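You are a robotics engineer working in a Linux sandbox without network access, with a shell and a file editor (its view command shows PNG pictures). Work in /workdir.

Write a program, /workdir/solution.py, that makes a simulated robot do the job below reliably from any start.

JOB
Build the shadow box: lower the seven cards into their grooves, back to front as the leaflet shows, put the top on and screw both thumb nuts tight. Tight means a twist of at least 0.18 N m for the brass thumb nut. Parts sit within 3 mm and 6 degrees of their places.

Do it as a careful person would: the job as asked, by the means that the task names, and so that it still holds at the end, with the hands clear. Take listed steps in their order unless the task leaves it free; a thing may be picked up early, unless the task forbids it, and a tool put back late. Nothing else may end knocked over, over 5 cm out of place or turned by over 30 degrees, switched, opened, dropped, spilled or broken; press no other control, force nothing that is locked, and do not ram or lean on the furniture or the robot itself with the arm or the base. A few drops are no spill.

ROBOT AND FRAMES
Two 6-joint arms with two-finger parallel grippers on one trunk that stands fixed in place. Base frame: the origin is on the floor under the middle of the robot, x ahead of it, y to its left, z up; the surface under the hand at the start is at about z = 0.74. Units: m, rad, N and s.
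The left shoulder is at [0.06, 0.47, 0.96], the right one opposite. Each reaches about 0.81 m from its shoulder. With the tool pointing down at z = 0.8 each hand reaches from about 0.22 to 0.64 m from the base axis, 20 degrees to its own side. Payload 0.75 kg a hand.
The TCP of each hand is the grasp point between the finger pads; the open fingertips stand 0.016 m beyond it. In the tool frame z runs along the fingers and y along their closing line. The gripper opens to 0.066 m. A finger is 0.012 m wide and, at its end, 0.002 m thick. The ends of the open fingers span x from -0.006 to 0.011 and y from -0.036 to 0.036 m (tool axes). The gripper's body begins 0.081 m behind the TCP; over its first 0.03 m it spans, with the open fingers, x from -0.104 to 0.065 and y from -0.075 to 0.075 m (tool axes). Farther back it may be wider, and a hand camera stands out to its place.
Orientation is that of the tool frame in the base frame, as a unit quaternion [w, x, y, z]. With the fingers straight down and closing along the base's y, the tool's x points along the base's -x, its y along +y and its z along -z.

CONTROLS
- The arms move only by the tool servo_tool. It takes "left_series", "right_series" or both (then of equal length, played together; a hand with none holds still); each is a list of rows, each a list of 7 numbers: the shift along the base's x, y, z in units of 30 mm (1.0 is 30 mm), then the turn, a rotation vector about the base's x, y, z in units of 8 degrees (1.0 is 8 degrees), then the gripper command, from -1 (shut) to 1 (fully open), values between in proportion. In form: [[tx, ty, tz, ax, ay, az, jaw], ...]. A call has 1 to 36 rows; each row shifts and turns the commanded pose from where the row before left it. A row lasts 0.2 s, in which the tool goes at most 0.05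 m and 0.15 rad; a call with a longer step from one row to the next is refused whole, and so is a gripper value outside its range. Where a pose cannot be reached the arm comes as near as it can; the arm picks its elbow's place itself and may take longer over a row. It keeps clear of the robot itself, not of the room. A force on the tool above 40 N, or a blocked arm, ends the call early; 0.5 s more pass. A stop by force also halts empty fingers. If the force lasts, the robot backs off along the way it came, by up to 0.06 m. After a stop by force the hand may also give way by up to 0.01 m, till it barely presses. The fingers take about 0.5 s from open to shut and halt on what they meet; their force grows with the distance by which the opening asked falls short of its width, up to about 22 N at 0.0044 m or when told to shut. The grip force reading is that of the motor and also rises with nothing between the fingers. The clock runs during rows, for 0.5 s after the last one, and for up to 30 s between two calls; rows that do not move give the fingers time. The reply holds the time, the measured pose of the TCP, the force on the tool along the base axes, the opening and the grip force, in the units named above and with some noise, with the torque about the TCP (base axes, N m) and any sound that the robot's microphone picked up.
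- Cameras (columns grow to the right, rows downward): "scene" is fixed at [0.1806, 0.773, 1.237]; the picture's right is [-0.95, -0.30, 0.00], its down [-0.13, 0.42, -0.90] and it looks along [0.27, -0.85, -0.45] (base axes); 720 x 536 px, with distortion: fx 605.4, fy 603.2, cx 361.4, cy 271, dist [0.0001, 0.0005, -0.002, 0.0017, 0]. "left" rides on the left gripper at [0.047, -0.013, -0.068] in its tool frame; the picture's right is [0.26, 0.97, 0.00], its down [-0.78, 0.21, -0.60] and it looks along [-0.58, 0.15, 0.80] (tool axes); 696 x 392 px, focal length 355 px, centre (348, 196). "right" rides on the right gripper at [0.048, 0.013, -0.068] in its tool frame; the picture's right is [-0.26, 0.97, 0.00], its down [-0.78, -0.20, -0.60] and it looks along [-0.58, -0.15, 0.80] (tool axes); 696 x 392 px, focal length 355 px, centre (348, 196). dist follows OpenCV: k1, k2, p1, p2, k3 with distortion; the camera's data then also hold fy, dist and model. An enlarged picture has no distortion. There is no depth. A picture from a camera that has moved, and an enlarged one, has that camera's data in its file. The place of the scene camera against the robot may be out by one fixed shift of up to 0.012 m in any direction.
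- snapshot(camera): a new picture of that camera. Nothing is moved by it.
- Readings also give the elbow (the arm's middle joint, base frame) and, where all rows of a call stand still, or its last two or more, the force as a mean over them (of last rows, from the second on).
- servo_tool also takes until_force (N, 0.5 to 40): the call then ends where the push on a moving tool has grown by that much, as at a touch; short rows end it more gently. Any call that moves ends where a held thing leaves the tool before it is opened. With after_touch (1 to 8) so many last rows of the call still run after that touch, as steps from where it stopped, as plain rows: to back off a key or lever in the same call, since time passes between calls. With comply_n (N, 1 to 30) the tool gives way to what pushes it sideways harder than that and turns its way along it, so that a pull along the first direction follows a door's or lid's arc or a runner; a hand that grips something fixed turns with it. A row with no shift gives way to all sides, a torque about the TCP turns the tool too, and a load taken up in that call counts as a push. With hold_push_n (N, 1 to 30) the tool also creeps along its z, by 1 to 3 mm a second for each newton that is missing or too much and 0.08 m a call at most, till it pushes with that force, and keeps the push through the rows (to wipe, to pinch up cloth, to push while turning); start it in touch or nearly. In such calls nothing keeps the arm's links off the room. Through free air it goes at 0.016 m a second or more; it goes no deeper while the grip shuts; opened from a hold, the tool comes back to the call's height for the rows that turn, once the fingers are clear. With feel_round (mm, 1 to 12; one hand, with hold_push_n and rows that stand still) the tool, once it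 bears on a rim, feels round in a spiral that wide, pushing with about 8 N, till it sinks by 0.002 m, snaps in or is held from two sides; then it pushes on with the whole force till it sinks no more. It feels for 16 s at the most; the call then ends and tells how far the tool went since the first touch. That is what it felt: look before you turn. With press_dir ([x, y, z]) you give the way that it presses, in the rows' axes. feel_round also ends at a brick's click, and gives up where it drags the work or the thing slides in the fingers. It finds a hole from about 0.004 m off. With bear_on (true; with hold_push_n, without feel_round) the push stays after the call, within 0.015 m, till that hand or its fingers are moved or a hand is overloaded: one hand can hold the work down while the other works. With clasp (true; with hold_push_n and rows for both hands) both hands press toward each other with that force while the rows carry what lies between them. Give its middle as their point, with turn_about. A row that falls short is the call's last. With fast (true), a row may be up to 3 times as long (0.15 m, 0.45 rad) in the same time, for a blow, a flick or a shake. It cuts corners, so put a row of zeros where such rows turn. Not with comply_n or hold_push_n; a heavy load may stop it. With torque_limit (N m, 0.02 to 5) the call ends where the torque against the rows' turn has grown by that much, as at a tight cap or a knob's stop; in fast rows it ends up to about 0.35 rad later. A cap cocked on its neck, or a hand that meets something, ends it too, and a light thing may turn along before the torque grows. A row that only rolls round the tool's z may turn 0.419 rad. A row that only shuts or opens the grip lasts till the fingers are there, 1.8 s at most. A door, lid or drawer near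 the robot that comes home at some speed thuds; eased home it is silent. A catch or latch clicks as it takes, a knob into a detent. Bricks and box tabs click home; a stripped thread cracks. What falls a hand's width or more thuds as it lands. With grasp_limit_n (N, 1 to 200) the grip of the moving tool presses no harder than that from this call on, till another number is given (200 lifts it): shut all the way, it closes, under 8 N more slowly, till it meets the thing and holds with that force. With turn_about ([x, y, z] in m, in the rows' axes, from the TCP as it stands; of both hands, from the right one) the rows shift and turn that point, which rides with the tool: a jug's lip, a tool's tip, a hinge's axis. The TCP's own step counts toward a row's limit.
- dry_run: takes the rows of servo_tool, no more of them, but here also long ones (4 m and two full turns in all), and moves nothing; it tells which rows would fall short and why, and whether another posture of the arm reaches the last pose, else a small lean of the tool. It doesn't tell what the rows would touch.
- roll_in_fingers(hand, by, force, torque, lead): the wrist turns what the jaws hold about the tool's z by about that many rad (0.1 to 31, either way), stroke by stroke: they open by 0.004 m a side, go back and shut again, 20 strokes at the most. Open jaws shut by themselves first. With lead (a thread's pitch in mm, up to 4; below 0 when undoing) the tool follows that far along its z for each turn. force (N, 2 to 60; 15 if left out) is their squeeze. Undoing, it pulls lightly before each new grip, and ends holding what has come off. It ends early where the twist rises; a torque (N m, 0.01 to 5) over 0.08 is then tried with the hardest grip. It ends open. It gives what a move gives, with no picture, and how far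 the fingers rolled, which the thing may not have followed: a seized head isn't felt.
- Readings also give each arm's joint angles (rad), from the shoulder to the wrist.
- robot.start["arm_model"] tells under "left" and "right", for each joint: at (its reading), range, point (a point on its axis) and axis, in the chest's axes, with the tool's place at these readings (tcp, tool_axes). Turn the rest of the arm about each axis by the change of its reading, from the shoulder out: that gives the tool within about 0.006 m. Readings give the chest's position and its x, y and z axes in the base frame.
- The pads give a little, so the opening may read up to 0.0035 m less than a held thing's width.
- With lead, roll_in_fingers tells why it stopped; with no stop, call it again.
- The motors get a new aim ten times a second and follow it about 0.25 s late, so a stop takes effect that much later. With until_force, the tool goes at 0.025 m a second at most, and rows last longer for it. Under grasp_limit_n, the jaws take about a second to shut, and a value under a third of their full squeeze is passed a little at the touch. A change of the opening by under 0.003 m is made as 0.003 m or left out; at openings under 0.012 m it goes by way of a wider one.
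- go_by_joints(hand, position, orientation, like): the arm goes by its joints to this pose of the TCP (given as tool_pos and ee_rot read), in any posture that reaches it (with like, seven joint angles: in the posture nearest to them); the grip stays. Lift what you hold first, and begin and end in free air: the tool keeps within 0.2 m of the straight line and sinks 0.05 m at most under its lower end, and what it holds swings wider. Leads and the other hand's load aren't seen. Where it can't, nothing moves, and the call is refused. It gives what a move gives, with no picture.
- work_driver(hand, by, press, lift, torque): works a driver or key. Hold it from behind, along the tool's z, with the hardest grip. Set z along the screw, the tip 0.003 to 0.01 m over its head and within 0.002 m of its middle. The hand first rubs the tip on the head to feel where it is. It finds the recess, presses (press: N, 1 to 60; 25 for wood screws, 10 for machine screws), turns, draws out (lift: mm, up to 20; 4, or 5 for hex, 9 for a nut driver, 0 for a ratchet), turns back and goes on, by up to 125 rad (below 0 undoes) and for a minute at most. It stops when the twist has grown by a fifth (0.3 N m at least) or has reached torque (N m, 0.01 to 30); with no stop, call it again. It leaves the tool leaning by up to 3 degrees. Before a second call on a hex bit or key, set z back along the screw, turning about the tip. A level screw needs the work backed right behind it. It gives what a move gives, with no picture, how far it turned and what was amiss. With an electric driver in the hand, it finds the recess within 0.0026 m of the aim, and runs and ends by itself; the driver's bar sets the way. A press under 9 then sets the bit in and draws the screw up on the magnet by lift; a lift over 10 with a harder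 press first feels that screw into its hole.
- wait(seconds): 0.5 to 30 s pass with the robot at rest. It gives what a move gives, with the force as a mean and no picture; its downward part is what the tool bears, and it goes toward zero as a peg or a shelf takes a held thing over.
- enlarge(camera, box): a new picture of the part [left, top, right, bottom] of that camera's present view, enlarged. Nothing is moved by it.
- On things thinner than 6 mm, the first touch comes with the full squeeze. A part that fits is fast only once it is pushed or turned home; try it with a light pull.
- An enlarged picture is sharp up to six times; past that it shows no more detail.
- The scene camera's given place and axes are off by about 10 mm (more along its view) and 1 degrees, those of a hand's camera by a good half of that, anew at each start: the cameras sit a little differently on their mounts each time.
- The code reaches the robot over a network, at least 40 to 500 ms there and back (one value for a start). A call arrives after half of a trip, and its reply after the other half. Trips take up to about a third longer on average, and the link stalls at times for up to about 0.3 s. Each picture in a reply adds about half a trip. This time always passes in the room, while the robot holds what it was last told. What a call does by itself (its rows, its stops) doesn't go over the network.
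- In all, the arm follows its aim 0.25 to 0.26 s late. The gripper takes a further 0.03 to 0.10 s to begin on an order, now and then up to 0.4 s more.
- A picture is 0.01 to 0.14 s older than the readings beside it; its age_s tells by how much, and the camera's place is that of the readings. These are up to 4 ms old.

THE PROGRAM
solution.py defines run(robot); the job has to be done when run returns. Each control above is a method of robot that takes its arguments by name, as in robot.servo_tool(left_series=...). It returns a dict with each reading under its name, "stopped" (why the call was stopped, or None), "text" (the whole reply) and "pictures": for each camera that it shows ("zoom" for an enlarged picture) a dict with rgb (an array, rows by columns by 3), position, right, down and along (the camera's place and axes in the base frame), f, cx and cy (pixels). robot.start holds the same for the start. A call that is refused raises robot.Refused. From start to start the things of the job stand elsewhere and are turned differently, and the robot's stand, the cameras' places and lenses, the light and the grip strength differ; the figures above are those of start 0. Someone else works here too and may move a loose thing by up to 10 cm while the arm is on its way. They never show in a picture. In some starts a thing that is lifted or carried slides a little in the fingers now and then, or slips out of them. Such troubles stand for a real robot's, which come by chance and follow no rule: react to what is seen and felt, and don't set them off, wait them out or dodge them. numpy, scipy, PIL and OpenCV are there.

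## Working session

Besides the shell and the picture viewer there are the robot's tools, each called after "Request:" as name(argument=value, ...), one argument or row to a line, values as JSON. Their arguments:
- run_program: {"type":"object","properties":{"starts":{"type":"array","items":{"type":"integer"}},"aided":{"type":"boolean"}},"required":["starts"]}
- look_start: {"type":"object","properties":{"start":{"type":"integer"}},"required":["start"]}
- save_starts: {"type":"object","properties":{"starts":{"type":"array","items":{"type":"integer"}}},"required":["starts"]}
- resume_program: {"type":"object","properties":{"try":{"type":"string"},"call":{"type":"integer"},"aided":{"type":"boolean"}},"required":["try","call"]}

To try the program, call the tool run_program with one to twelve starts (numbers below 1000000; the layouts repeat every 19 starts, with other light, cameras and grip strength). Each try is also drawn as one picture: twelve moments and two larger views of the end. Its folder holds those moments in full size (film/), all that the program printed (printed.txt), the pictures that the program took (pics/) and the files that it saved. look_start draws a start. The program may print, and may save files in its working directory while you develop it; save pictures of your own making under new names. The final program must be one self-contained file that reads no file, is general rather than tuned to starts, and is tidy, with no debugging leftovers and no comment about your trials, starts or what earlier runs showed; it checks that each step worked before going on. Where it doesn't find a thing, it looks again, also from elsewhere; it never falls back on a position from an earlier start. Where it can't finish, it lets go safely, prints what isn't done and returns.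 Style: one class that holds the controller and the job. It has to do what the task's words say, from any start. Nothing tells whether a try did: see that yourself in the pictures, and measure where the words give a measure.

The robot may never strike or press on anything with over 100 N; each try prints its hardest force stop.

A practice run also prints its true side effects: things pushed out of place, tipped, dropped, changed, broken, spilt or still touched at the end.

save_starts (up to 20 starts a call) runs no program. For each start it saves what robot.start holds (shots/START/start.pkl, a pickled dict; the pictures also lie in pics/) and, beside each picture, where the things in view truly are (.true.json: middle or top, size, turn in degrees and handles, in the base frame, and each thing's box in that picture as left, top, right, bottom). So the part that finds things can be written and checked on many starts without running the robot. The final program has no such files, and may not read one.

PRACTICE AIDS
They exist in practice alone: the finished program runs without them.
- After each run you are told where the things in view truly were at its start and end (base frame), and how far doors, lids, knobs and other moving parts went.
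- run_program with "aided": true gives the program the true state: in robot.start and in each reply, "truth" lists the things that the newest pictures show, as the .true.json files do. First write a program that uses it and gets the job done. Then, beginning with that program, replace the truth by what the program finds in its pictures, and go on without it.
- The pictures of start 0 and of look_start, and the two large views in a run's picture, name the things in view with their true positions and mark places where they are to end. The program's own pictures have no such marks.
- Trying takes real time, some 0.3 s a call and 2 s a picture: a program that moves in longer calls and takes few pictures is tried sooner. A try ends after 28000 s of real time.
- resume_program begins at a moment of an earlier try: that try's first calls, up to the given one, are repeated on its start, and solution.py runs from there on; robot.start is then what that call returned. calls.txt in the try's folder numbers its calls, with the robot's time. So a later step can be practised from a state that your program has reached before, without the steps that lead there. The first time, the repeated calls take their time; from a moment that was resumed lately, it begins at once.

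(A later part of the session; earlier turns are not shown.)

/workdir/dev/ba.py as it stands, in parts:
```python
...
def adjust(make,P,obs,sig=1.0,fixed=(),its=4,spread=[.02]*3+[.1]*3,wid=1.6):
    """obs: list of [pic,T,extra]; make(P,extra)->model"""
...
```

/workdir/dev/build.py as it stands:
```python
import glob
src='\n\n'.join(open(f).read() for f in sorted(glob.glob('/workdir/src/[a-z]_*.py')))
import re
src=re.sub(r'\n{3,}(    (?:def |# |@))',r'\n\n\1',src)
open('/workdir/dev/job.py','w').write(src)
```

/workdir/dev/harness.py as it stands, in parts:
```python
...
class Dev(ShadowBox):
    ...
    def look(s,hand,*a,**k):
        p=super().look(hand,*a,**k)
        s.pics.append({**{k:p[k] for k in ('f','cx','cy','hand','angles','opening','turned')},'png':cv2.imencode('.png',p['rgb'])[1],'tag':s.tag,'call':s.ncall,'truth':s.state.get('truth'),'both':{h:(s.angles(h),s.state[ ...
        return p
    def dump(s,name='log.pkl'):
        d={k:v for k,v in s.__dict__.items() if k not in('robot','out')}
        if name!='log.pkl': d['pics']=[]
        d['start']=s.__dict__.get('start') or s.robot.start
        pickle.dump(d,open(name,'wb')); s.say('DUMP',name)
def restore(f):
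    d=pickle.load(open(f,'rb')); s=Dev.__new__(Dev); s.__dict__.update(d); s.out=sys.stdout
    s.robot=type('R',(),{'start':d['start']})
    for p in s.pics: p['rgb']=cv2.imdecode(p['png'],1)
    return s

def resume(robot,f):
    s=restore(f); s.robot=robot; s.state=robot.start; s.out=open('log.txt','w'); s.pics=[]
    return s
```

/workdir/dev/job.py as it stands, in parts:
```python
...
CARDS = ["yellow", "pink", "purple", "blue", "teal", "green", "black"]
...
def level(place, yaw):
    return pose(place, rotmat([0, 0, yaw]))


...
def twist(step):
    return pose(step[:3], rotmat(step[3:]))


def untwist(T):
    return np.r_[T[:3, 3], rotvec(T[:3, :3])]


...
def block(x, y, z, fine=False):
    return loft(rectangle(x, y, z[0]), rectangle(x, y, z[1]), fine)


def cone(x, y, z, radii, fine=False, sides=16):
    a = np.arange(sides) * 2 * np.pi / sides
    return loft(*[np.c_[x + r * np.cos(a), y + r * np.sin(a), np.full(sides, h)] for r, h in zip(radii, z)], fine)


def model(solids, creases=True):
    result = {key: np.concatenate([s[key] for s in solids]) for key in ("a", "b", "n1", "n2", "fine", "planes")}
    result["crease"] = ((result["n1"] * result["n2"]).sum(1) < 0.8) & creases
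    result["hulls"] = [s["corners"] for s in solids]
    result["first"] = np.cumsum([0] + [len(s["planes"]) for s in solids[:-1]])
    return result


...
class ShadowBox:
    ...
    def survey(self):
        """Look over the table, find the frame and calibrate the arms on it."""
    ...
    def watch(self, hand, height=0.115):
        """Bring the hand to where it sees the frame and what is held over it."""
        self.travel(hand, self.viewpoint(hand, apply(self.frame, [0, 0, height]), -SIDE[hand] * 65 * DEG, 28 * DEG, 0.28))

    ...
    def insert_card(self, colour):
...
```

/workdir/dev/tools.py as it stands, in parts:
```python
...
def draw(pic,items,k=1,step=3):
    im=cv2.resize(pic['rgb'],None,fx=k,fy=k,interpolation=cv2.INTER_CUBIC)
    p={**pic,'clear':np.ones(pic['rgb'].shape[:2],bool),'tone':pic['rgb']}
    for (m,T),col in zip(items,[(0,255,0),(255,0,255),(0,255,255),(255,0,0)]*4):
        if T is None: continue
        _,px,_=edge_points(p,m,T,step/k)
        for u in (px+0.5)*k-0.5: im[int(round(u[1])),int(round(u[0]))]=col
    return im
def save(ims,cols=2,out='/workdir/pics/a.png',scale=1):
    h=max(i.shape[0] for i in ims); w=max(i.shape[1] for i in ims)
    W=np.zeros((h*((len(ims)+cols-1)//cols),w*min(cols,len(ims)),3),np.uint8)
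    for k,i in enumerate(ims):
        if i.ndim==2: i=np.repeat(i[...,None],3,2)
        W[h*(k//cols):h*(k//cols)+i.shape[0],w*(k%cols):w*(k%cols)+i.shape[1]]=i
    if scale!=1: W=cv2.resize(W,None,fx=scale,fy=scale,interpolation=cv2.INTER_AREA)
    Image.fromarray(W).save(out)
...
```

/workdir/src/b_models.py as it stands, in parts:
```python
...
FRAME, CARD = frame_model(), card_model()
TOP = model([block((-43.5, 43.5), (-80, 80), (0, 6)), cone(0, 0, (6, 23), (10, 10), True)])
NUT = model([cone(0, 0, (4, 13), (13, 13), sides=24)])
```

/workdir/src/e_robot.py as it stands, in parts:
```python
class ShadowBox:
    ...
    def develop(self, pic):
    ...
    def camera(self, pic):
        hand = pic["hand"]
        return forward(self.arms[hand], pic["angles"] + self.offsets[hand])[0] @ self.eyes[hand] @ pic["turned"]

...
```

View /workdir/pics/a.png

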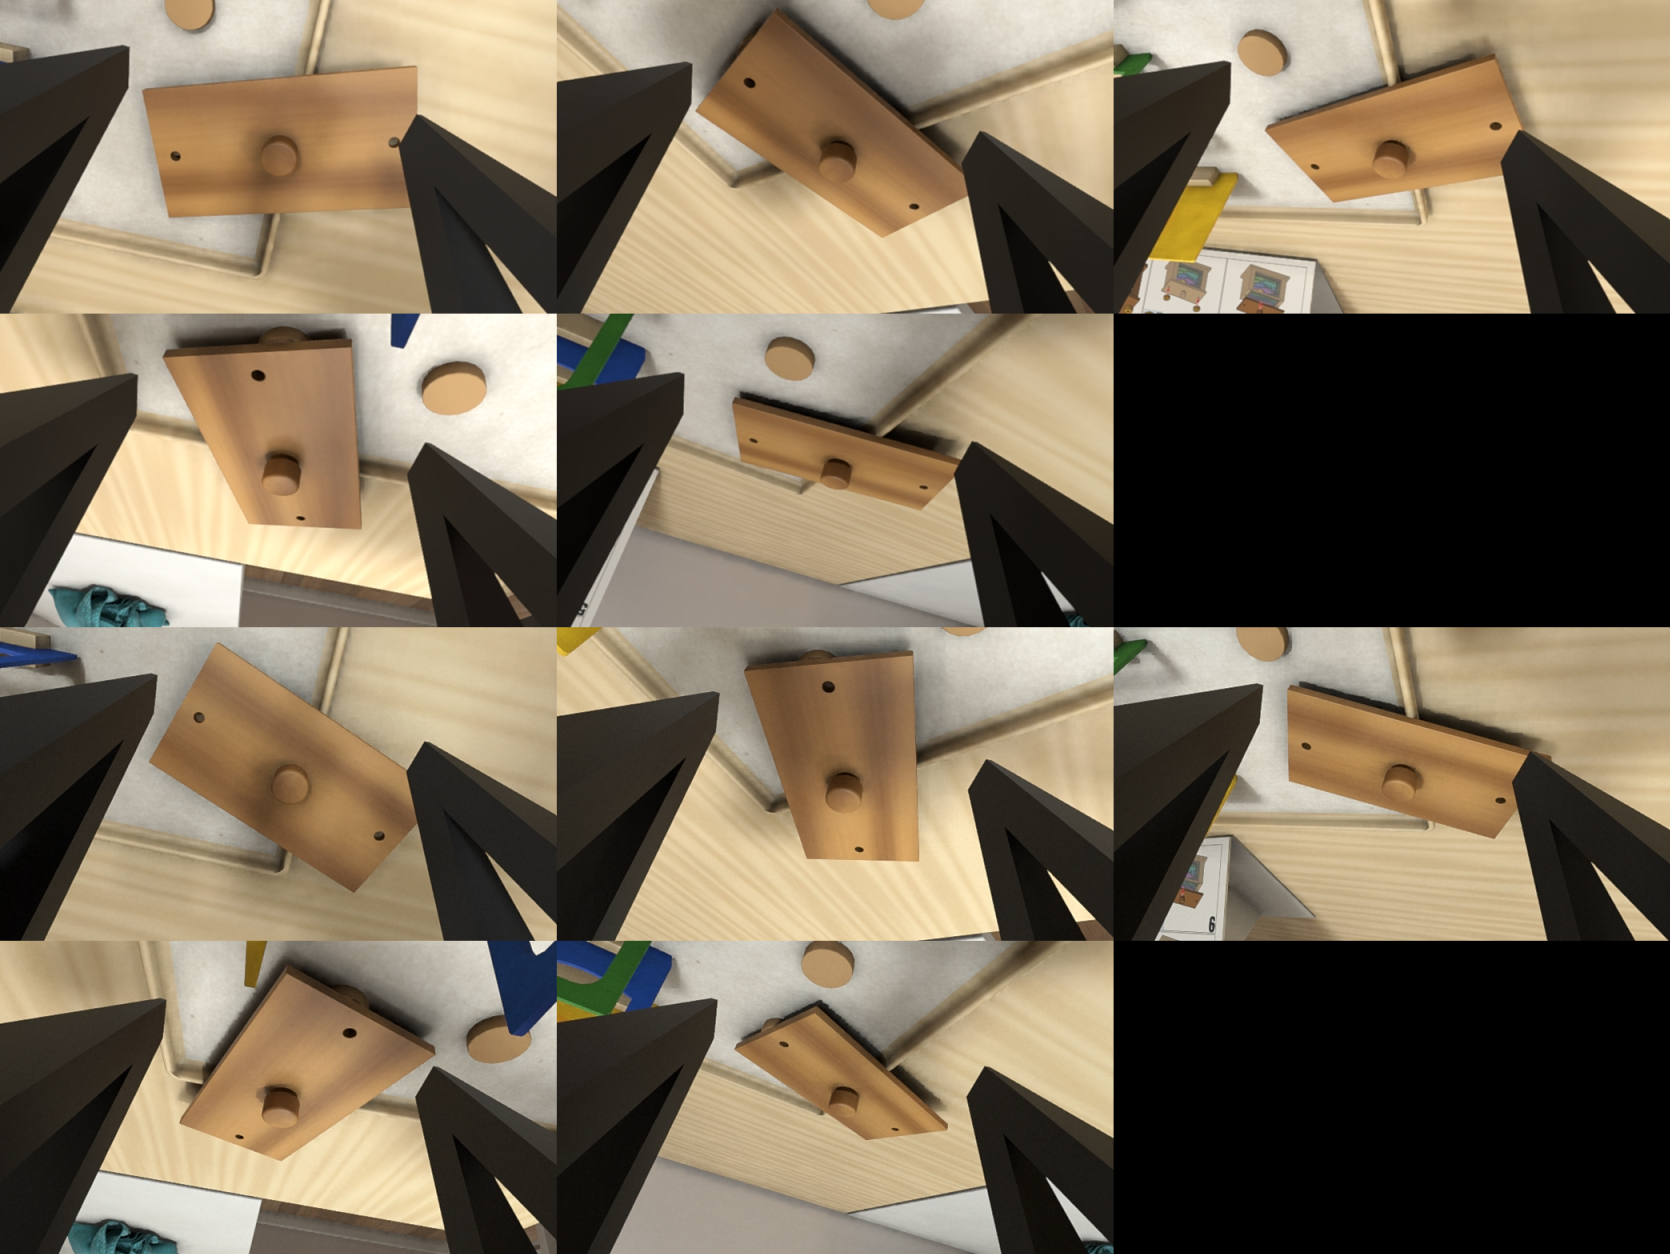

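View /workdir/pics/b.png

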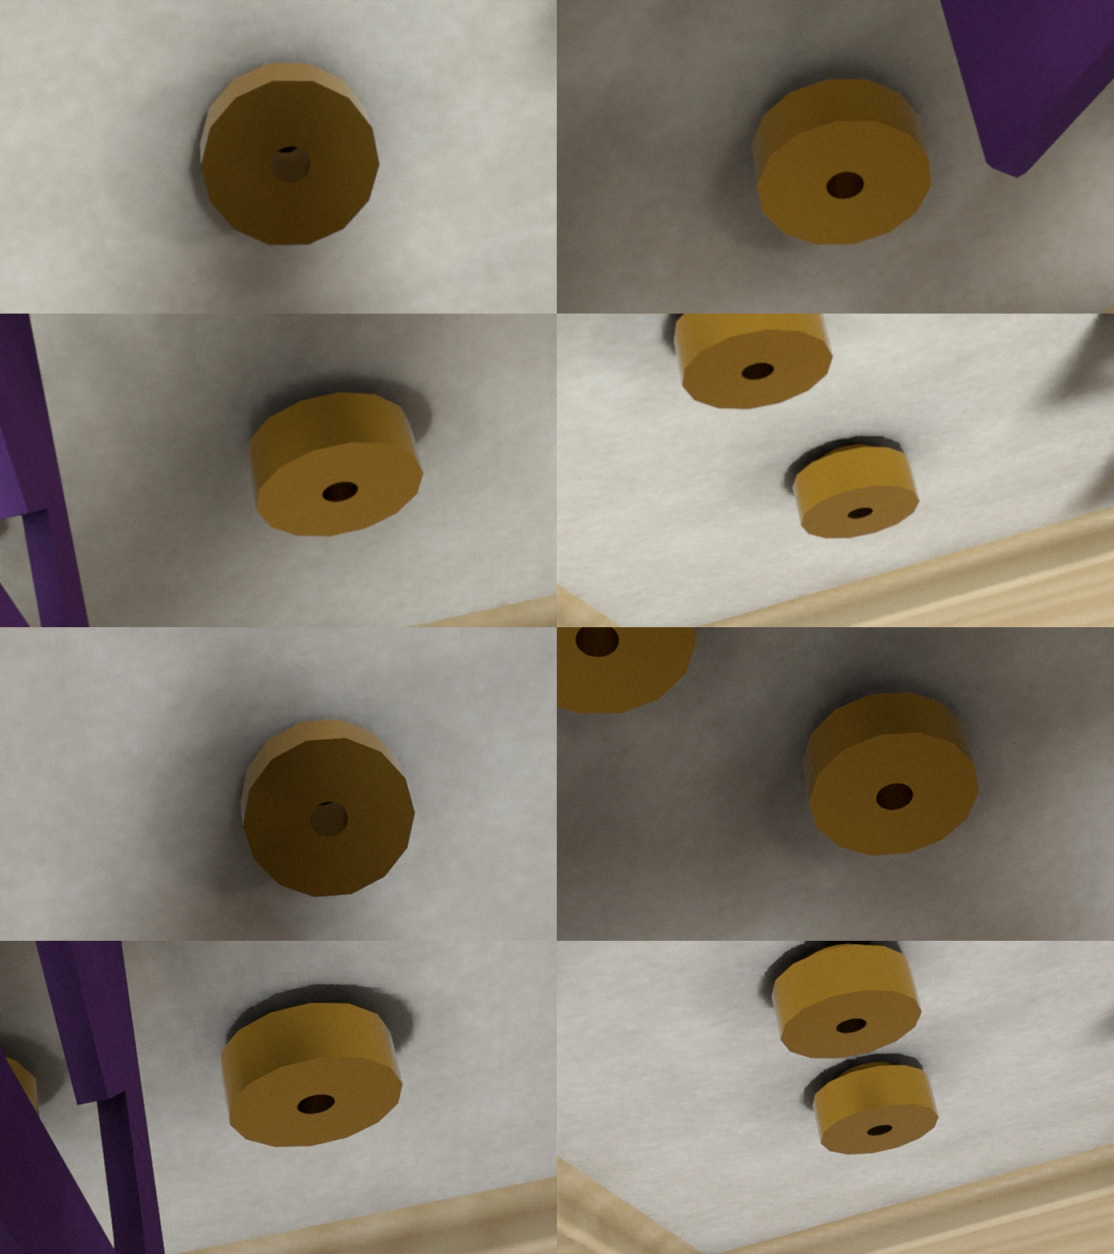

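```bash
cd /workdir && cat > t.py <<'EOF'
import sys; sys.path.insert(0,'dev')
from ba import *
def mk(P,ex=None):
    return model([block((-P['x'],P['x']),(-P['y'],P['y']),(0,P['t'])),cone(P['kx'],0,(P['t'],P['h']),(P['r0'],P['r1']),True,20)]+[cone(P['hx'],s*P['hy'],(P['t']-1,P['t']),(P['hr'],P['hr']),True,12) for s in(1,-1)])
P=dict(x=43.5,y=80,t=6,h=22,r0=11,r1=11,hy=67,hr=3.3,kx=0,hx=0)
obs=[];ims=[]
for r in ('018_start25','018_start22'):
    s=restore(f'runs/{r}/log.pkl'); t=[t for t in s.start['truth'] if 'top' in t['name']][0]; print(t)
    for p in s.pics:
        if p['tag']=='lid':
            p=s.develop(p); G=level(np.array(t['centre'])-[0,0,.0115],(t['yaw']-90)*DEG)
            T,q,_=fit(p,mk(P),[inv(s.camera(p))@G@twist([0,0,0,a*DEG,b*DEG,0]) for a in(-3,0,3) for b in (-3,0,3)],30,[.02]*3+[.1]*3)
            print(q,untwist(s.camera(p)@T)*[1e3,1e3,1e3,57.3,57.3,57.3]); obs.append([p,T,None])
P=adjust(mk,P,obs,sig=2,fixed=('hy',),its=6)
for p,T,_ in obs: ims.append(draw(p,[(mk(P),T)],2)[100:700,300:1100])
save([ims[i] for i in(1,3,4,6,8,9)],2)
EOF
python3 t.py
```

```text
{'name': 'oak top with a knob', 'centre': [0.431, 0.401, 0.767], 'size': [0.16, 0.087, 0.023], 'yaw': 107.0, 'tilt': 2, 'foot_top_z': [0.753, 0.782]}
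0.7863491992830943 [428.19 401.61 755.04   1.79   1.    17.07]
0.801770314558556 [429.13 401.76 754.77   1.97   0.47  17.21]
0.7554785641794387 [429.1  402.13 754.6    1.61   0.14  16.85]
0.7552133639754707 [428.93 403.7  753.74   2.07   0.12  17.23]
0.7789716672213939 [428.9  402.18 755.18   2.06  -0.03  17.12]
{'name': 'oak top with a knob', 'centre': [0.559, 0.397, 0.767], 'size': [0.16, 0.087, 0.023], 'yaw': -112.0, 'tilt': 2, 'foot_top_z': [0.753, 0.782]}
0.842112015079605 [555.7  403.89 754.5    1.92  -3.24 158.89]
0.8293103329253355 [556.27 404.2  754.12   0.46  -2.87 158.77]
0.7686612736493855 [555.59 404.01 754.29   1.2   -2.56 158.78]
0.8198192569529358 [556.25 405.1  753.78  -0.03  -3.08 158.53]
0.777153085986597 [556.91 404.58 753.97   0.7   -2.89 158.9 ]
q 0.790 
q 0.830 
q 0.831 
q 0.831 
q 0.831 
q 0.831 {'x': 43.16, 'y': 79.95, 't': 5.66, 'h': 22.18, 'r0': 10.72, 'r1': 10.7, 'hy': 67, 'hr': 3.23, 'kx': -0.06, 'hx': -0.0}
sd {'x': 0.05, 'y': 0.07, 't': 0.04, 'h': 0.08, 'r0': 0.09, 'r1': 0.04, 'hr': 0.04, 'kx': 0.06, 'hx': 0.06}
```

View /workdir/pics/a.png

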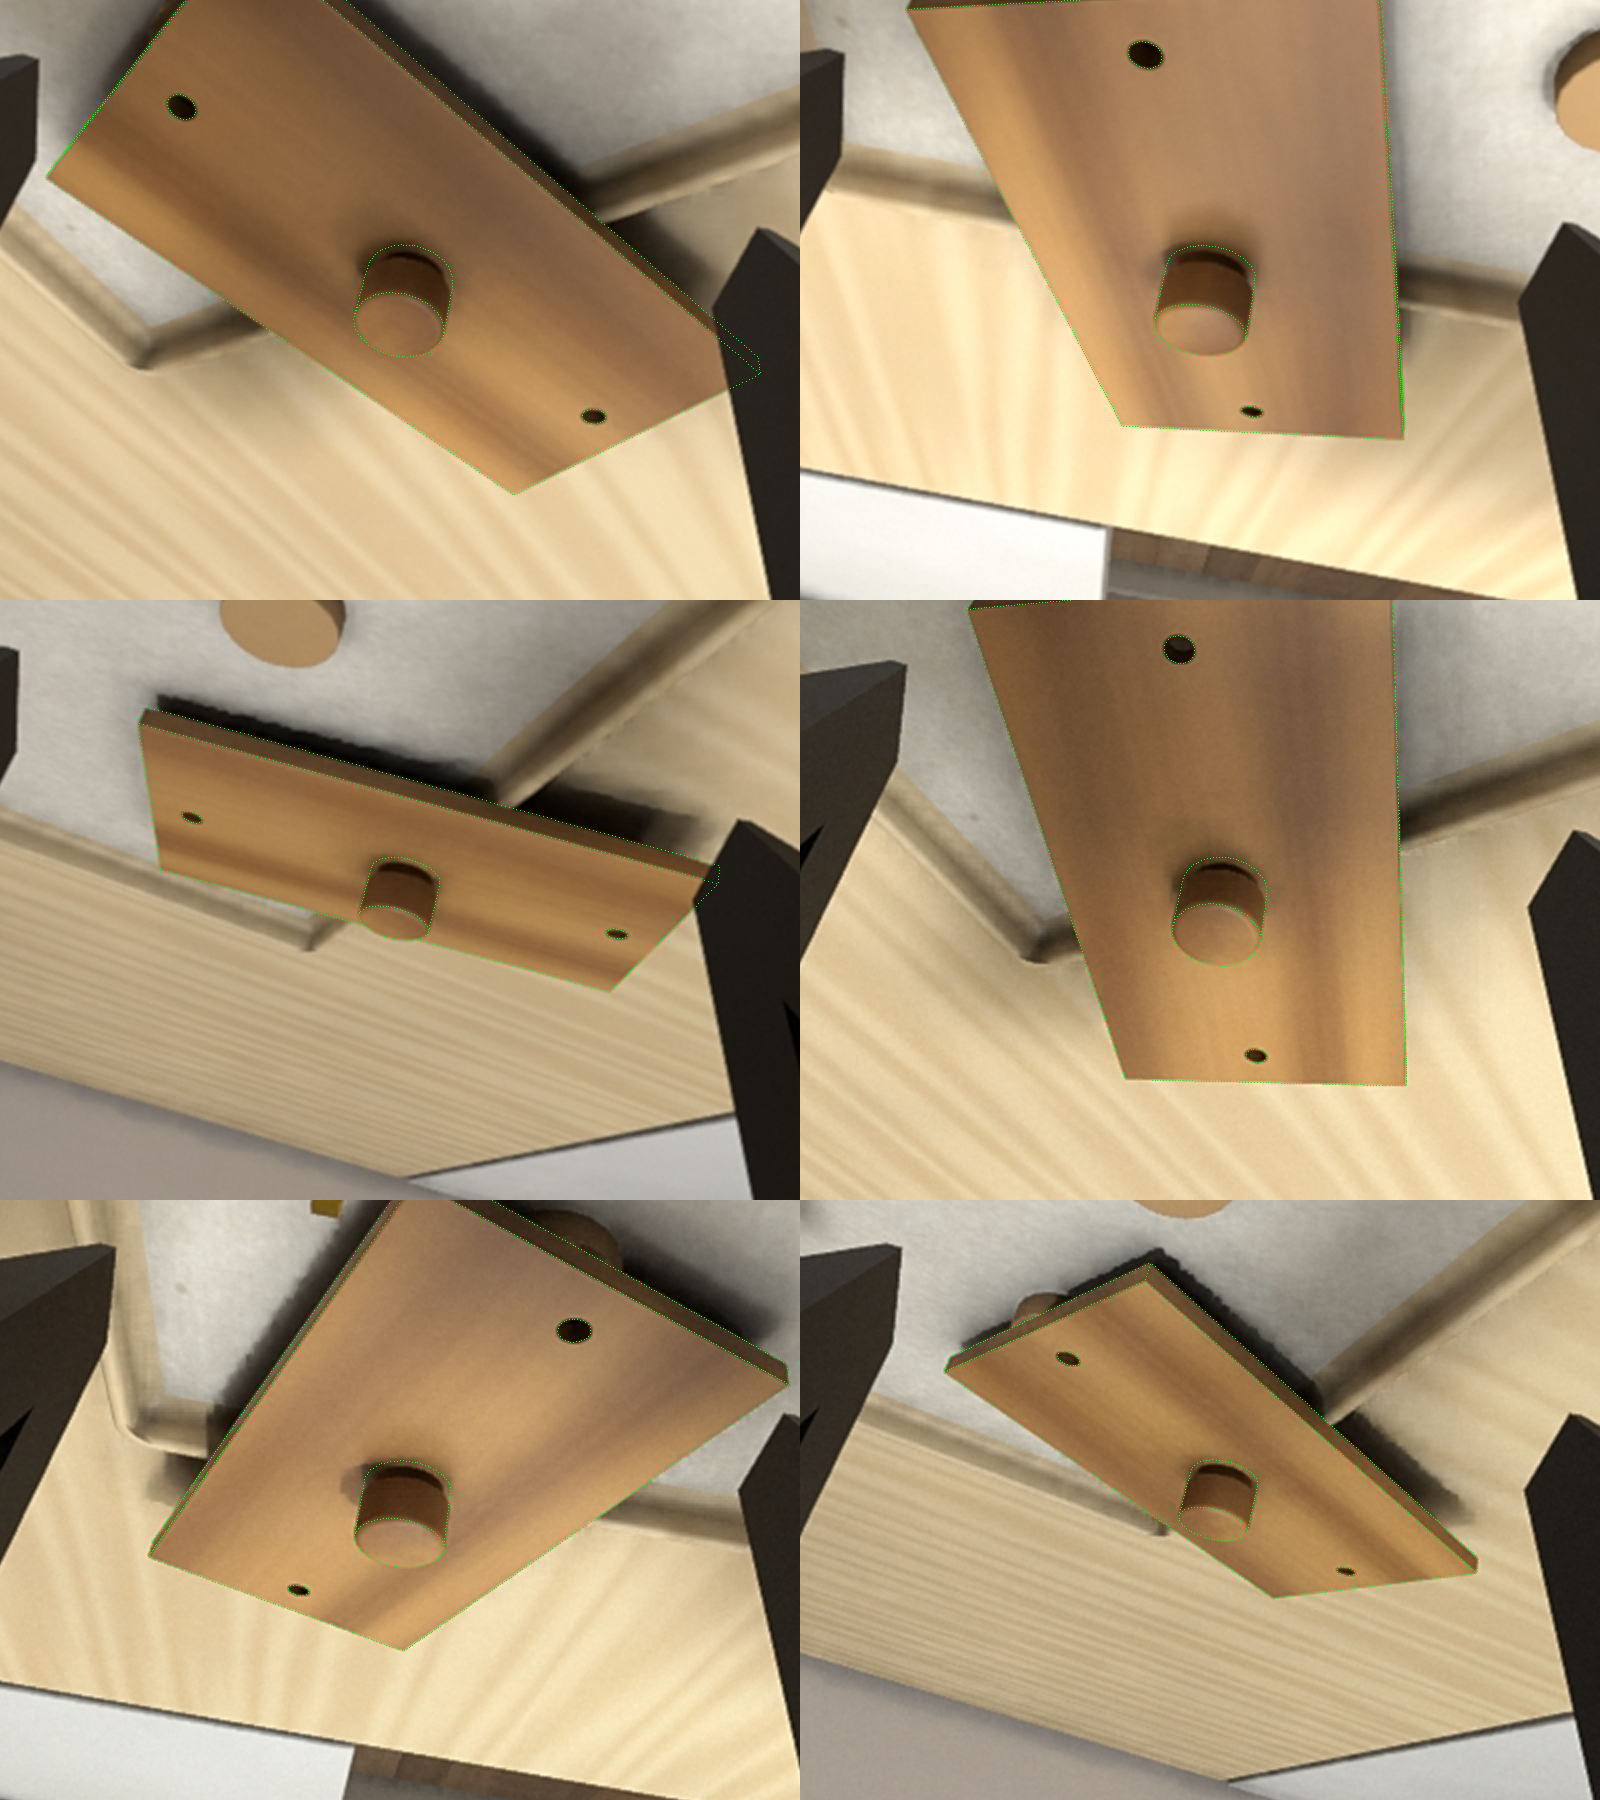

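```bash
cd /workdir && cat > t.py <<'EOF'
import sys; sys.path.insert(0,'dev')
from ba import *
def mk(P,ex=None):
    return model([cone(0,0,(P['z0'],13),(P['r0'],P['r1']),False,12),cone(0,0,(12,13),(P['hr'],P['hr']),False,12)])
P=dict(z0=3.5,r0=13,r1=13,hr=2.7)
obs=[];ims=[]
for r in ('018_start25','018_start22'):
    s=restore(f'runs/{r}/log.pkl'); t=[t for t in s.start['truth'] if 'nut' in t['name']][0]; print(t)
    for p in s.pics:
        if p['tag']=='nut':
            p=s.develop(p); G=level(np.array(t['centre'])-[0,0,.0065],0)
            T,q,_=fit(p,mk(P),[inv(s.camera(p))@G@twist([0,0,0,0,0,b*DEG]) for b in range(0,30,5)],120,[.02]*3+[.01,.01,.3])
            print(q,untwist(s.camera(p)@T)*[1e3,1e3,1e3,57.3,57.3,57.3]); obs.append([p,T,None])
P=adjust(mk,P,obs,sig=2,fixed=('r1',),its=6,spread=[.02]*3+[.01,.01,.3])
for p,T,_ in obs: print(untwist(s.camera(p)@T)*[1e3,1e3,1e3,57.3,57.3,57.3]); ims.append(draw(p,[(mk(P),T),(model([cone(0,0,(0,3.5),(10,10))]),T)],2)[50:700,350:1150])
save([ims[i] for i in(1,3,5,7)],2)
EOF
python3 t.py
```

```text
{'name': 'brass thumb nut', 'centre': [0.455, -0.3, 0.751], 'size': [0.026, 0.026, 0.013], 'yaw': 90.0, 'tilt': 0, 'foot_top_z': [0.745, 0.758]}
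0.35358838694589656 [ 453.4  -298.18  747.37    0.28   -0.3     4.69]
0.41471030620254723 [ 454.55 -299.24  744.78   -0.65   -0.05   13.81]
0.5176575607412393 [ 463.28 -299.78  743.75   -0.92   -0.92   15.64]
0.6356046722219375 [ 465.83 -298.55  743.99    0.06   -0.72    4.66]
{'name': 'brass thumb nut', 'centre': [0.537, -0.308, 0.751], 'size': [0.026, 0.026, 0.013], 'yaw': 68.0, 'tilt': 0, 'foot_top_z': [0.745, 0.758]}
0.4107693267600348 [ 542.32 -301.13  744.75    1.63   -0.98    2.11]
0.4159779715476256 [ 542.3  -300.44  745.68    0.92   -1.13    3.61]
0.4522628172375936 [ 542.25 -301.    744.34    0.75   -0.5    14.42]
0.5885336227656434 [ 543.57 -300.67  745.16    0.29   -0.54   24.1 ]
q 0.482 
q 0.523 
q 0.541 
q 0.547 
q 0.547 
q 0.548 {'z0': 3.79, 'r0': 12.96, 'r1': 13, 'hr': 2.84}
sd {'z0': 0.02, 'r0': 0.02, 'hr': 0.01}
[ 458.33 -289.87  753.64    1.75   -0.74   -1.93]
[ 449.46 -287.82  744.52    2.25   -0.49    7.48]
[ 458.04 -283.62  736.48    2.08   -0.27   16.42]
[ 451.   -302.83  737.      2.31    1.12    1.55]
[ 541.62 -301.2   745.99    0.55   -0.33    3.16]
[ 541.75 -299.91  746.26    0.86   -0.5     2.88]
[ 542.22 -301.13  744.21   -0.49   -0.52   13.17]
[ 541.73 -300.44  745.84   -0.     -0.35   25.96]
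```

View /workdir/pics/a.png

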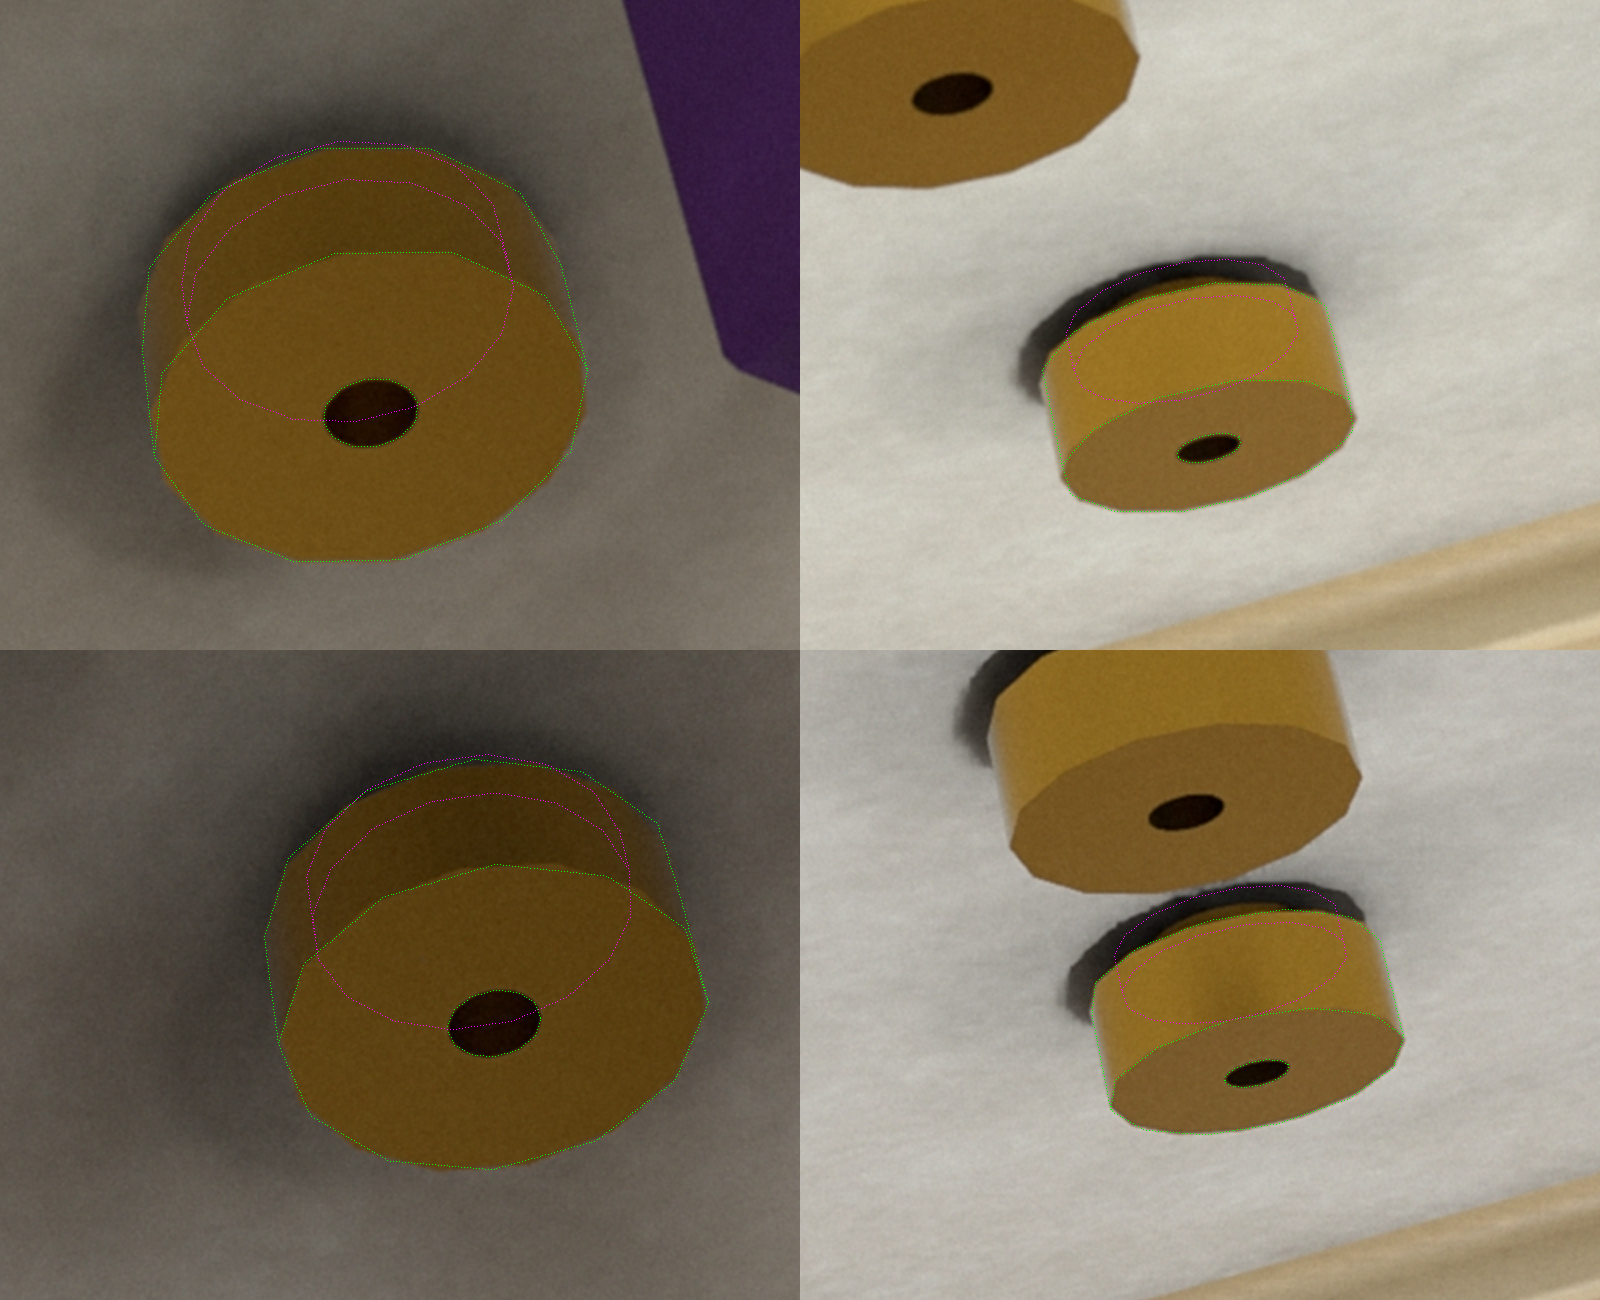

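```bash
cd /workdir && python3 - <<'EOF'
p='src/b_models.py'; t=open(p).read()
i=t.index('TOP = model(')
t=t[:i]+'''TOP = model([block((-43.2, 43.2), (-80, 80), (0, 5.7)), cone(0, 0, (9, 22.2), (10.7, 10.7), True)]
            + [cone(0, y, (4.7, 5.7), (3.25, 3.25), True, 12) for y in (-67, 67)])
NUT = model([cone(0, 0, (3.8, 13), (12.85, 12.85), sides=24), cone(0, 0, (12, 13), (2.8, 2.8), True, 12)])
'''
open(p,'w').write(t)
EOF
python3 dev/build.py; cat > solution.py <<'EOF'
import sys; sys.path.insert(0,'/workdir/dev')
from harness import *
def run(robot):
    s=Dev(robot)
    try:
        s.survey(); s.dump('s0.pkl')
        for c in CARDS:
            s.tag=c; s.insert_card(c)
        s.watch('right'); s.look('right'); s.dump('s1.pkl')
    finally: s.dump()
EOF
```

```text
(no output)
```

Request:
run_program(
  starts=[25],
  aided=true,
)

```text
start 25: the program crashed; ended at 223 s after 152 calls; force stops 0; side effects: scene pine is still touched; picture: runs/019_start25/film.png
truly, at the start (base frame, m): black tree card middle [0.36, -0.18, 0.787], turned -90.0 degrees; green meadow card middle [0.355, 0.195, 0.787], turned -90.0 degrees; teal pine wood card middle [0.48, -0.18, 0.787], turned -90.0 degrees; blue hill card middle [0.415, 0.195, 0.787], turned -90.0 degrees; purple mountain card middle [0.42, -0.18, 0.787], turned -90.0 degrees; pink cloud card middle [0.295, 0.195, 0.787], turned -90.0 degrees; yellow sun card middle [0.475, 0.195, 0.787], turned -90.0 degrees; oak top with a knob middle [0.431, 0.401, 0.767], turned 107.0 degrees; brass thumb nut middle [0.455, -0.3, 0.751], turned 90.0 degrees; brass thumb nut middle [0.385, -0.3, 0.751], turned 90.0 degrees; grooved oak frame middle [0.399, 0.01, 0.802], turned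 -90.0 degrees; shadow box project tray middle [0.38, 0.01, 0.75], turned -90.0 degrees
truly, at the end (base frame, m): black tree card middle [0.36, -0.18, 0.787], turned -90.0 degrees; green meadow card middle [0.355, 0.195, 0.787], turned -90.0 degrees; teal pine wood card middle [0.391, 0.005, 0.81], turned -90.0 degrees; blue hill card middle [0.4, 0.005, 0.797], turned -90.0 degrees; purple mountain card middle [0.409, 0.006, 0.797], turned -90.0 degrees; pink cloud card middle [0.418, 0.006, 0.797], turned -90.0 degrees; yellow sun card middle [0.427, 0.005, 0.797], turned -90.0 degrees; oak top with a knob middle [0.431, 0.401, 0.767], turned 107.0 degrees; brass thumb nut middle [0.385, -0.3, 0.751], turned 90.0 degrees; grooved oak frame middle [0.4, 0.005, 0.802], turned -90.0 degrees; shadow box project tray middle [0.38, 0.01, 0.75], turned -90.0 degrees; shadow box leaflet middle [0.708, 0.051, 0.873], turned -95.0 degrees
Traceback (most recent call last):
  File "solution.py", line 8, in run
    s.tag=c; s.insert_card(c)
             ~~~~~~~~~~~~~^^^
  File "/workdir/dev/job.py", line 780, in insert_card
    self.measure_card(hand, colour, held)
    ~~~~~~~~~~~~~~~~~^^^^^^^^^^^^^^^^^^^^
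  File "/workdir/dev/job.py", line 753, in measure_card
    raise Trouble("the card is not in sight")
job.Trouble: the card is not in sight
```

```bash
cd /workdir && grep -v ' frame 0' runs/019_start25/log.txt | tail -62 | cut -c1-190; cat > t.py <<'EOF'
import sys; sys.path.insert(0,'dev')
from tools import *
s=restore('runs/019_start25/log.pkl')
save([p['rgb'][::-1,::-1] for p in s.pics[-4:]],2)
EOF
python3 t.py
```

```text
 88 130.0 purple 0.799 [ 2.59 -1.52 96.38  0.22  0.01 -0.4 ] moved [ 1.36 -2.44 -1.33  0.12  0.15 -0.34]
 89 131.7   mv right [404.  -1. 933.] [-91.  24.  -0.] err [-0.2  0.4  0.3] 0.2deg st 0.541 F [-7.9, -7.4, -4.3] op 0.0013
 90 131.7 purple 0.912 [-0.5   0.5  96.61 -0.2  -0.04 -0.16] moved [-0.34  0.39 -0.01  0.   -0.05 -0.18]
 91 133.8   mv right [404.  -1. 908.] [-91.  24.  -0.] err [ 0.3 -1.2 -0.3] 0.4deg st 0.535 F [8.1, 9.3, 0.8] op 0.0013
 92 133.8 purple 0.851 [-1.45  2.7  72.88  0.13 -0.25  0.36] moved [-1.15  2.68  1.77 -0.15 -0.56  0.17]
 93 136.2   mv right [406.  -5. 853.] [-91.  24.   0.] err [-2.2 -1.7  2.8] 0.1deg st 0.523 F [-6.5, -4.5, -1.2] op 0.0013
 94 137.5   mv right [406.  -5. 853.] [-91.  24.   0.] err [-0.8 -0.3 -2.4] 0.5deg st 0.523 F [0.4, -0.6, -0.6] op 0.0013
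 95 138.7   mv right [406.  -5. 853.] [-91.  24.   0.] err [ 0.5  0.6 -1.4] 0.3deg st 0.523 F [1.7, 2.7, -0.9] op 0.0013
 96 138.7 purple 0.815 [-2.4   6.98 19.31  2.31  1.07  0.99] moved [-1.52  3.03  2.12  2.06  1.15  0.67]
 98 141.9   mv right [407.  -4. 903.] [-91.  24.   0.] err [-0.7 -0.5 -0.4] 0.2deg st 0.534 F [-5.5, -5.8, -2.6] op 0.0142
 99 148.1   mv right [ 323. -152.  956.] [72. 27. -4.] err [4.9 1.6 7.1] 3.4deg st 0.381 F [6.4, 4.2, 1.9] op 0.066
100 153.9   mv left [411. 205. 904.] [ 91. -24.  -0.] err [-3.5  1.8 -4.1] 2.8deg st 0.415 F [-0.5, -0.8, -1.3] op 0.0657
101 155.4   mv left [411. 205. 884.] [ 91. -24.  -0.] err [ 1.3 -0.8  2.7] 0.3deg st 0.409 F [1.4, -0.9, 1.0] op 0.0657
102 155.4 blue 0.745 [ 2.7  -0.64 -0.2 ] [ 0.    0.13 -0.29]
103 157.1   mv left [415. 205. 856.] [ 90. -24.   0.] err [-0.9  0.1  0.2] 0.3deg st 0.408 F [-2.5, 1.2, -0.9] op 0.0238
104 158.5   mv left [415. 205. 836.] [ 90. -24.   0.] err [-1.5  0.8 -0.4] 0.3deg st 0.405 F [-1.1, 0.2, -1.7] op 0.0238
105 159.8   mv left [415. 205. 836.] [ 90. -24.   0.] err [-1.5  0.7 -1.4] 0.4deg st 0.405 F [-2.0, 1.6, 0.3] op 0.0238
106 161.1   mv left [415. 205. 836.] [ 90. -24.   0.] err [ 1.6 -0.3  1.1] 0.4deg st 0.405 F [-3.8, 1.4, 1.2] op 0.0238
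107 162.3   mv left [415. 205. 836.] [ 90. -24.   0.] err [ 0.4 -0.   0.4] 0.2deg st 0.405 F [-3.5, 1.1, -0.6] op 0.0238
109 165.1   mv left [416. 204. 861.] [ 90. -24.   0.] err [ 0.4 -1.  -3.4] 0.4deg st 0.410 F [-1.0, 0.8, -3.2] op 0.0013
110 166.9   mv left [416. 203. 965.] [ 90. -24.   0.] err [ 1.7 -1.7 -0.4] 0.2deg st 0.444 F [-2.6, 0.6, -3.3] op 0.0013
111 169.3   mv left [398.  16. 965.] [ 90. -24.   0.] err [ 0.   4.9 -6. ] 0.6deg st 0.538 F [-4.3, 4.8, -3.7] op 0.0013
112 169.3 blue 0.911 [ -2.52   4.04 119.72   0.56  -0.23  -0.64] moved [-1.03 -1.9  -2.22 -0.06 -0.03 -0.22]
113 170.9   mv left [400.  18. 958.] [ 90. -24.   0.] err [ 0.3 -0.6 -1.5] 0.2deg st 0.536 F [-6.7, 7.4, -4.7] op 0.0013
114 172.3   mv left [400.  18. 935.] [ 90. -24.   0.] err [-0.8 -2.9  1.7] 0.3deg st 0.529 F [0.7, -3.0, -0.9] op 0.0013
115 172.3 blue 0.75 [-2.3  -4.46 98.99 -1.01  0.19 -1.21] moved [-1.66 -1.25  1.01 -0.76  0.34 -1.05]
116 174.0   mv left [401.  18. 934.] [ 91. -23.  -1.] err [0.7 0.9 0.6] 0.2deg st 0.529 F [-0.8, 0.5, -1.4] op 0.0013
117 174.0 blue 0.909 [ 3.39  6.31 94.3  -0.21  0.02  0.83] moved [ 2.62  5.06 -2.68 -0.34  0.03  0.64]
118 175.6   mv left [399.  12. 937.] [ 91. -23.  -0.] err [-0.1  0.5  0.4] 0.0deg st 0.534 F [-8.7, 8.8, -3.0] op 0.0013
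119 175.6 blue 0.822 [-1.76 -2.32 98.3   0.28  0.13 -0.31] moved [-1.57 -2.74  1.45  0.29  0.18 -0.29]
120 177.1   mv left [400.  15. 936.] [ 91. -23.  -1.] err [ 0.2 -2.  -1.4] 0.2deg st 0.531 F [4.4, -3.6, 0.4] op 0.0013
121 177.1 blue 0.753 [ 0.64 -3.67 95.04  0.3  -0.49  0.64] moved [ 0.11 -1.72  0.06  0.26 -0.29  0.68]
122 179.4   mv left [400.  17. 911.] [ 90. -23.  -0.] err [-1.7  0.   3.8] 0.5deg st 0.523 F [-1.5, -1.4, -1.5] op 0.0013
123 179.4 blue 0.871 [ 0.09  1.38 73.52 -0.47 -0.09  0.06] moved [ 1.46  2.77 -1.81 -0.02 -0.1   0.37]
124 181.9   mv left [399.  15. 859.] [ 90. -23.   0.] err [ 0.4  2.2 -1.3] 0.5deg st 0.513 F [2.7, -2.2, -0.3] op 0.0013
125 183.1   mv left [399.  15. 859.] [ 90. -23.   0.] err [ 0.4  1.  -0.8] 0.3deg st 0.513 F [-4.4, 4.8, -2.2] op 0.0013
126 183.1 blue 0.925 [ 0.39  0.28 18.21  0.56  0.86 -0.06] moved [-0.99  0.39  0.74  0.49  1.1   0.17]
128 186.3   mv left [399.  16. 909.] [ 90. -23.  -0.] err [ 0.5 -2.9 -1.8] 0.4deg st 0.523 F [-2.8, 3.4, -2.5] op 0.0142
129 192.4   mv left [322. 165. 954.] [-72. -26.  -4.] err [ 2.   0.9 10.6] 3.2deg st 0.371 F [7.7, -5.7, 1.9] op 0.066
130 198.2   mv right [ 474. -189.  905.] [-90.  24.  -0.] err [ 0.   0.6 -5. ] 2.8deg st 0.476 F [9.6, 3.9, 0.8] op 0.066
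131 199.4   mv right [ 474. -189.  885.] [-90.  24.  -0.] err [-1.  -0.   0.8] 0.2deg st 0.471 F [6.1, 2.7, 0.1] op 0.066
132 199.4 teal 0.695 [ 5.54  3.29 -0.04] [ 0.92  0.57 -0.4 ]
133 201.0   mv right [ 479. -189.  857.] [-90.  24.  -0.] err [-2.6  0.7  1.4] 0.3deg st 0.470 F [6.6, 2.9, 1.2] op 0.0241
134 202.2   mv right [ 479. -189.  857.] [-90.  24.  -0.] err [-1.9 -2.8 -2.8] 0.7deg st 0.470 F [-6.3, -2.3, -1.9] op 0.0241
135 203.4   mv right [ 479. -189.  857.] [-90.  24.  -0.] err [0.8 0.2 0.8] 0.1deg st 0.470 F [3.6, 1.5, -0.5] op 0.0241
136 204.9   mv right [ 479. -189.  837.] [-90.  24.  -0.] err [-0.3  0.9  0.4] 0.2deg st 0.467 F [-1.4, -1.0, -1.6] op 0.0241
138 207.5   mv right [ 479. -187.  863.] [-90.  24.  -0.] err [ 1.9 -0.3 -3.2] 0.4deg st 0.472 F [-1.6, -1.4, -0.4] op 0.0013
139 209.3   mv right [ 480. -187.  965.] [-90.  24.  -0.] err [ 5.5  2.7 -0.2] 0.4deg st 0.502 F [-0.1, 0.5, -2.0] op 0.0013
140 211.8   mv right [389.   0. 965.] [-90.  24.   0.] err [-2.6 -3.7 -1.7] 0.9deg st 0.542 F [-1.0, -3.0, -1.2] op 0.0013
141 211.8 teal 0.908 [ -1.05  -4.   122.37  -0.62  -0.7    0.86] moved [ 0.58  0.82 -1.87  0.14 -0.13  0.52]
142 213.3   mv right [388.  -0. 959.] [-90.  24.   0.] err [ 1.7 -0.7 -1.1] 0.4deg st 0.539 F [6.6, 5.8, 0.8] op 0.0013
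143 214.8   mv right [388.  -0. 937.] [-90.  24.   0.] err [-1.6  0.7  1.4] 0.3deg st 0.532 F [-3.7, -4.2, -3.1] op 0.0013
144 214.8 teal 0.932 [-2.16  3.53 98.59  0.91 -0.02  0.07] moved [-1.18  2.55  0.91  0.69  0.19  0.17]
145 216.4   mv right [389.  -2. 936.] [-91.  23.  -0.] err [0.8 0.3 3. ] 0.2deg st 0.533 F [-7.9, -9.9, -4.6] op 0.0013
146 216.4 teal 0.949 [ 1.31 -0.18 99.48  0.03 -0.31  0.1 ] moved [ 0.31 -0.53  0.11 -0.03 -0.11 -0.01]
147 218.1   mv right [389.  -1. 936.] [-91.  24.  -0.] err [-0.3  0.8 -3.5] 0.4deg st 0.533 F [5.1, 5.8, 1.7] op 0.0013
148 218.1 teal 0.897 [-1.01  0.94 92.92  0.05  0.41 -0.16] moved [-0.2   0.42 -0.11  0.23  0.1  -0.08]
149 220.1   mv right [389.  -1. 911.] [-90.  23.  -0.] err [-1.2 -2.   2.2] 0.3deg st 0.527 F [-6.3, -6.5, -3.1] op 0.0013
150 220.1 teal 0.89 [ 0.18 -0.25 73.18  0.25 -0.51 -0.23] moved [ 0.2   0.11 -0.41  0.11 -0.2  -0.03]
151 222.5   mv right [388.  -3. 859.] [-90.  23.   0.] err [-0.2 -1.9  0.4] 0.3deg st 0.515 F [-5.8, -8.0, -2.1] op 0.0013
152 222.5 teal 0.333 [-1.51  9.22 21.    5.16  0.06  0.58] moved [-1.4   9.99  2.09  5.17  0.05  0.32]
152 222.5 DUMP log.pkl
```

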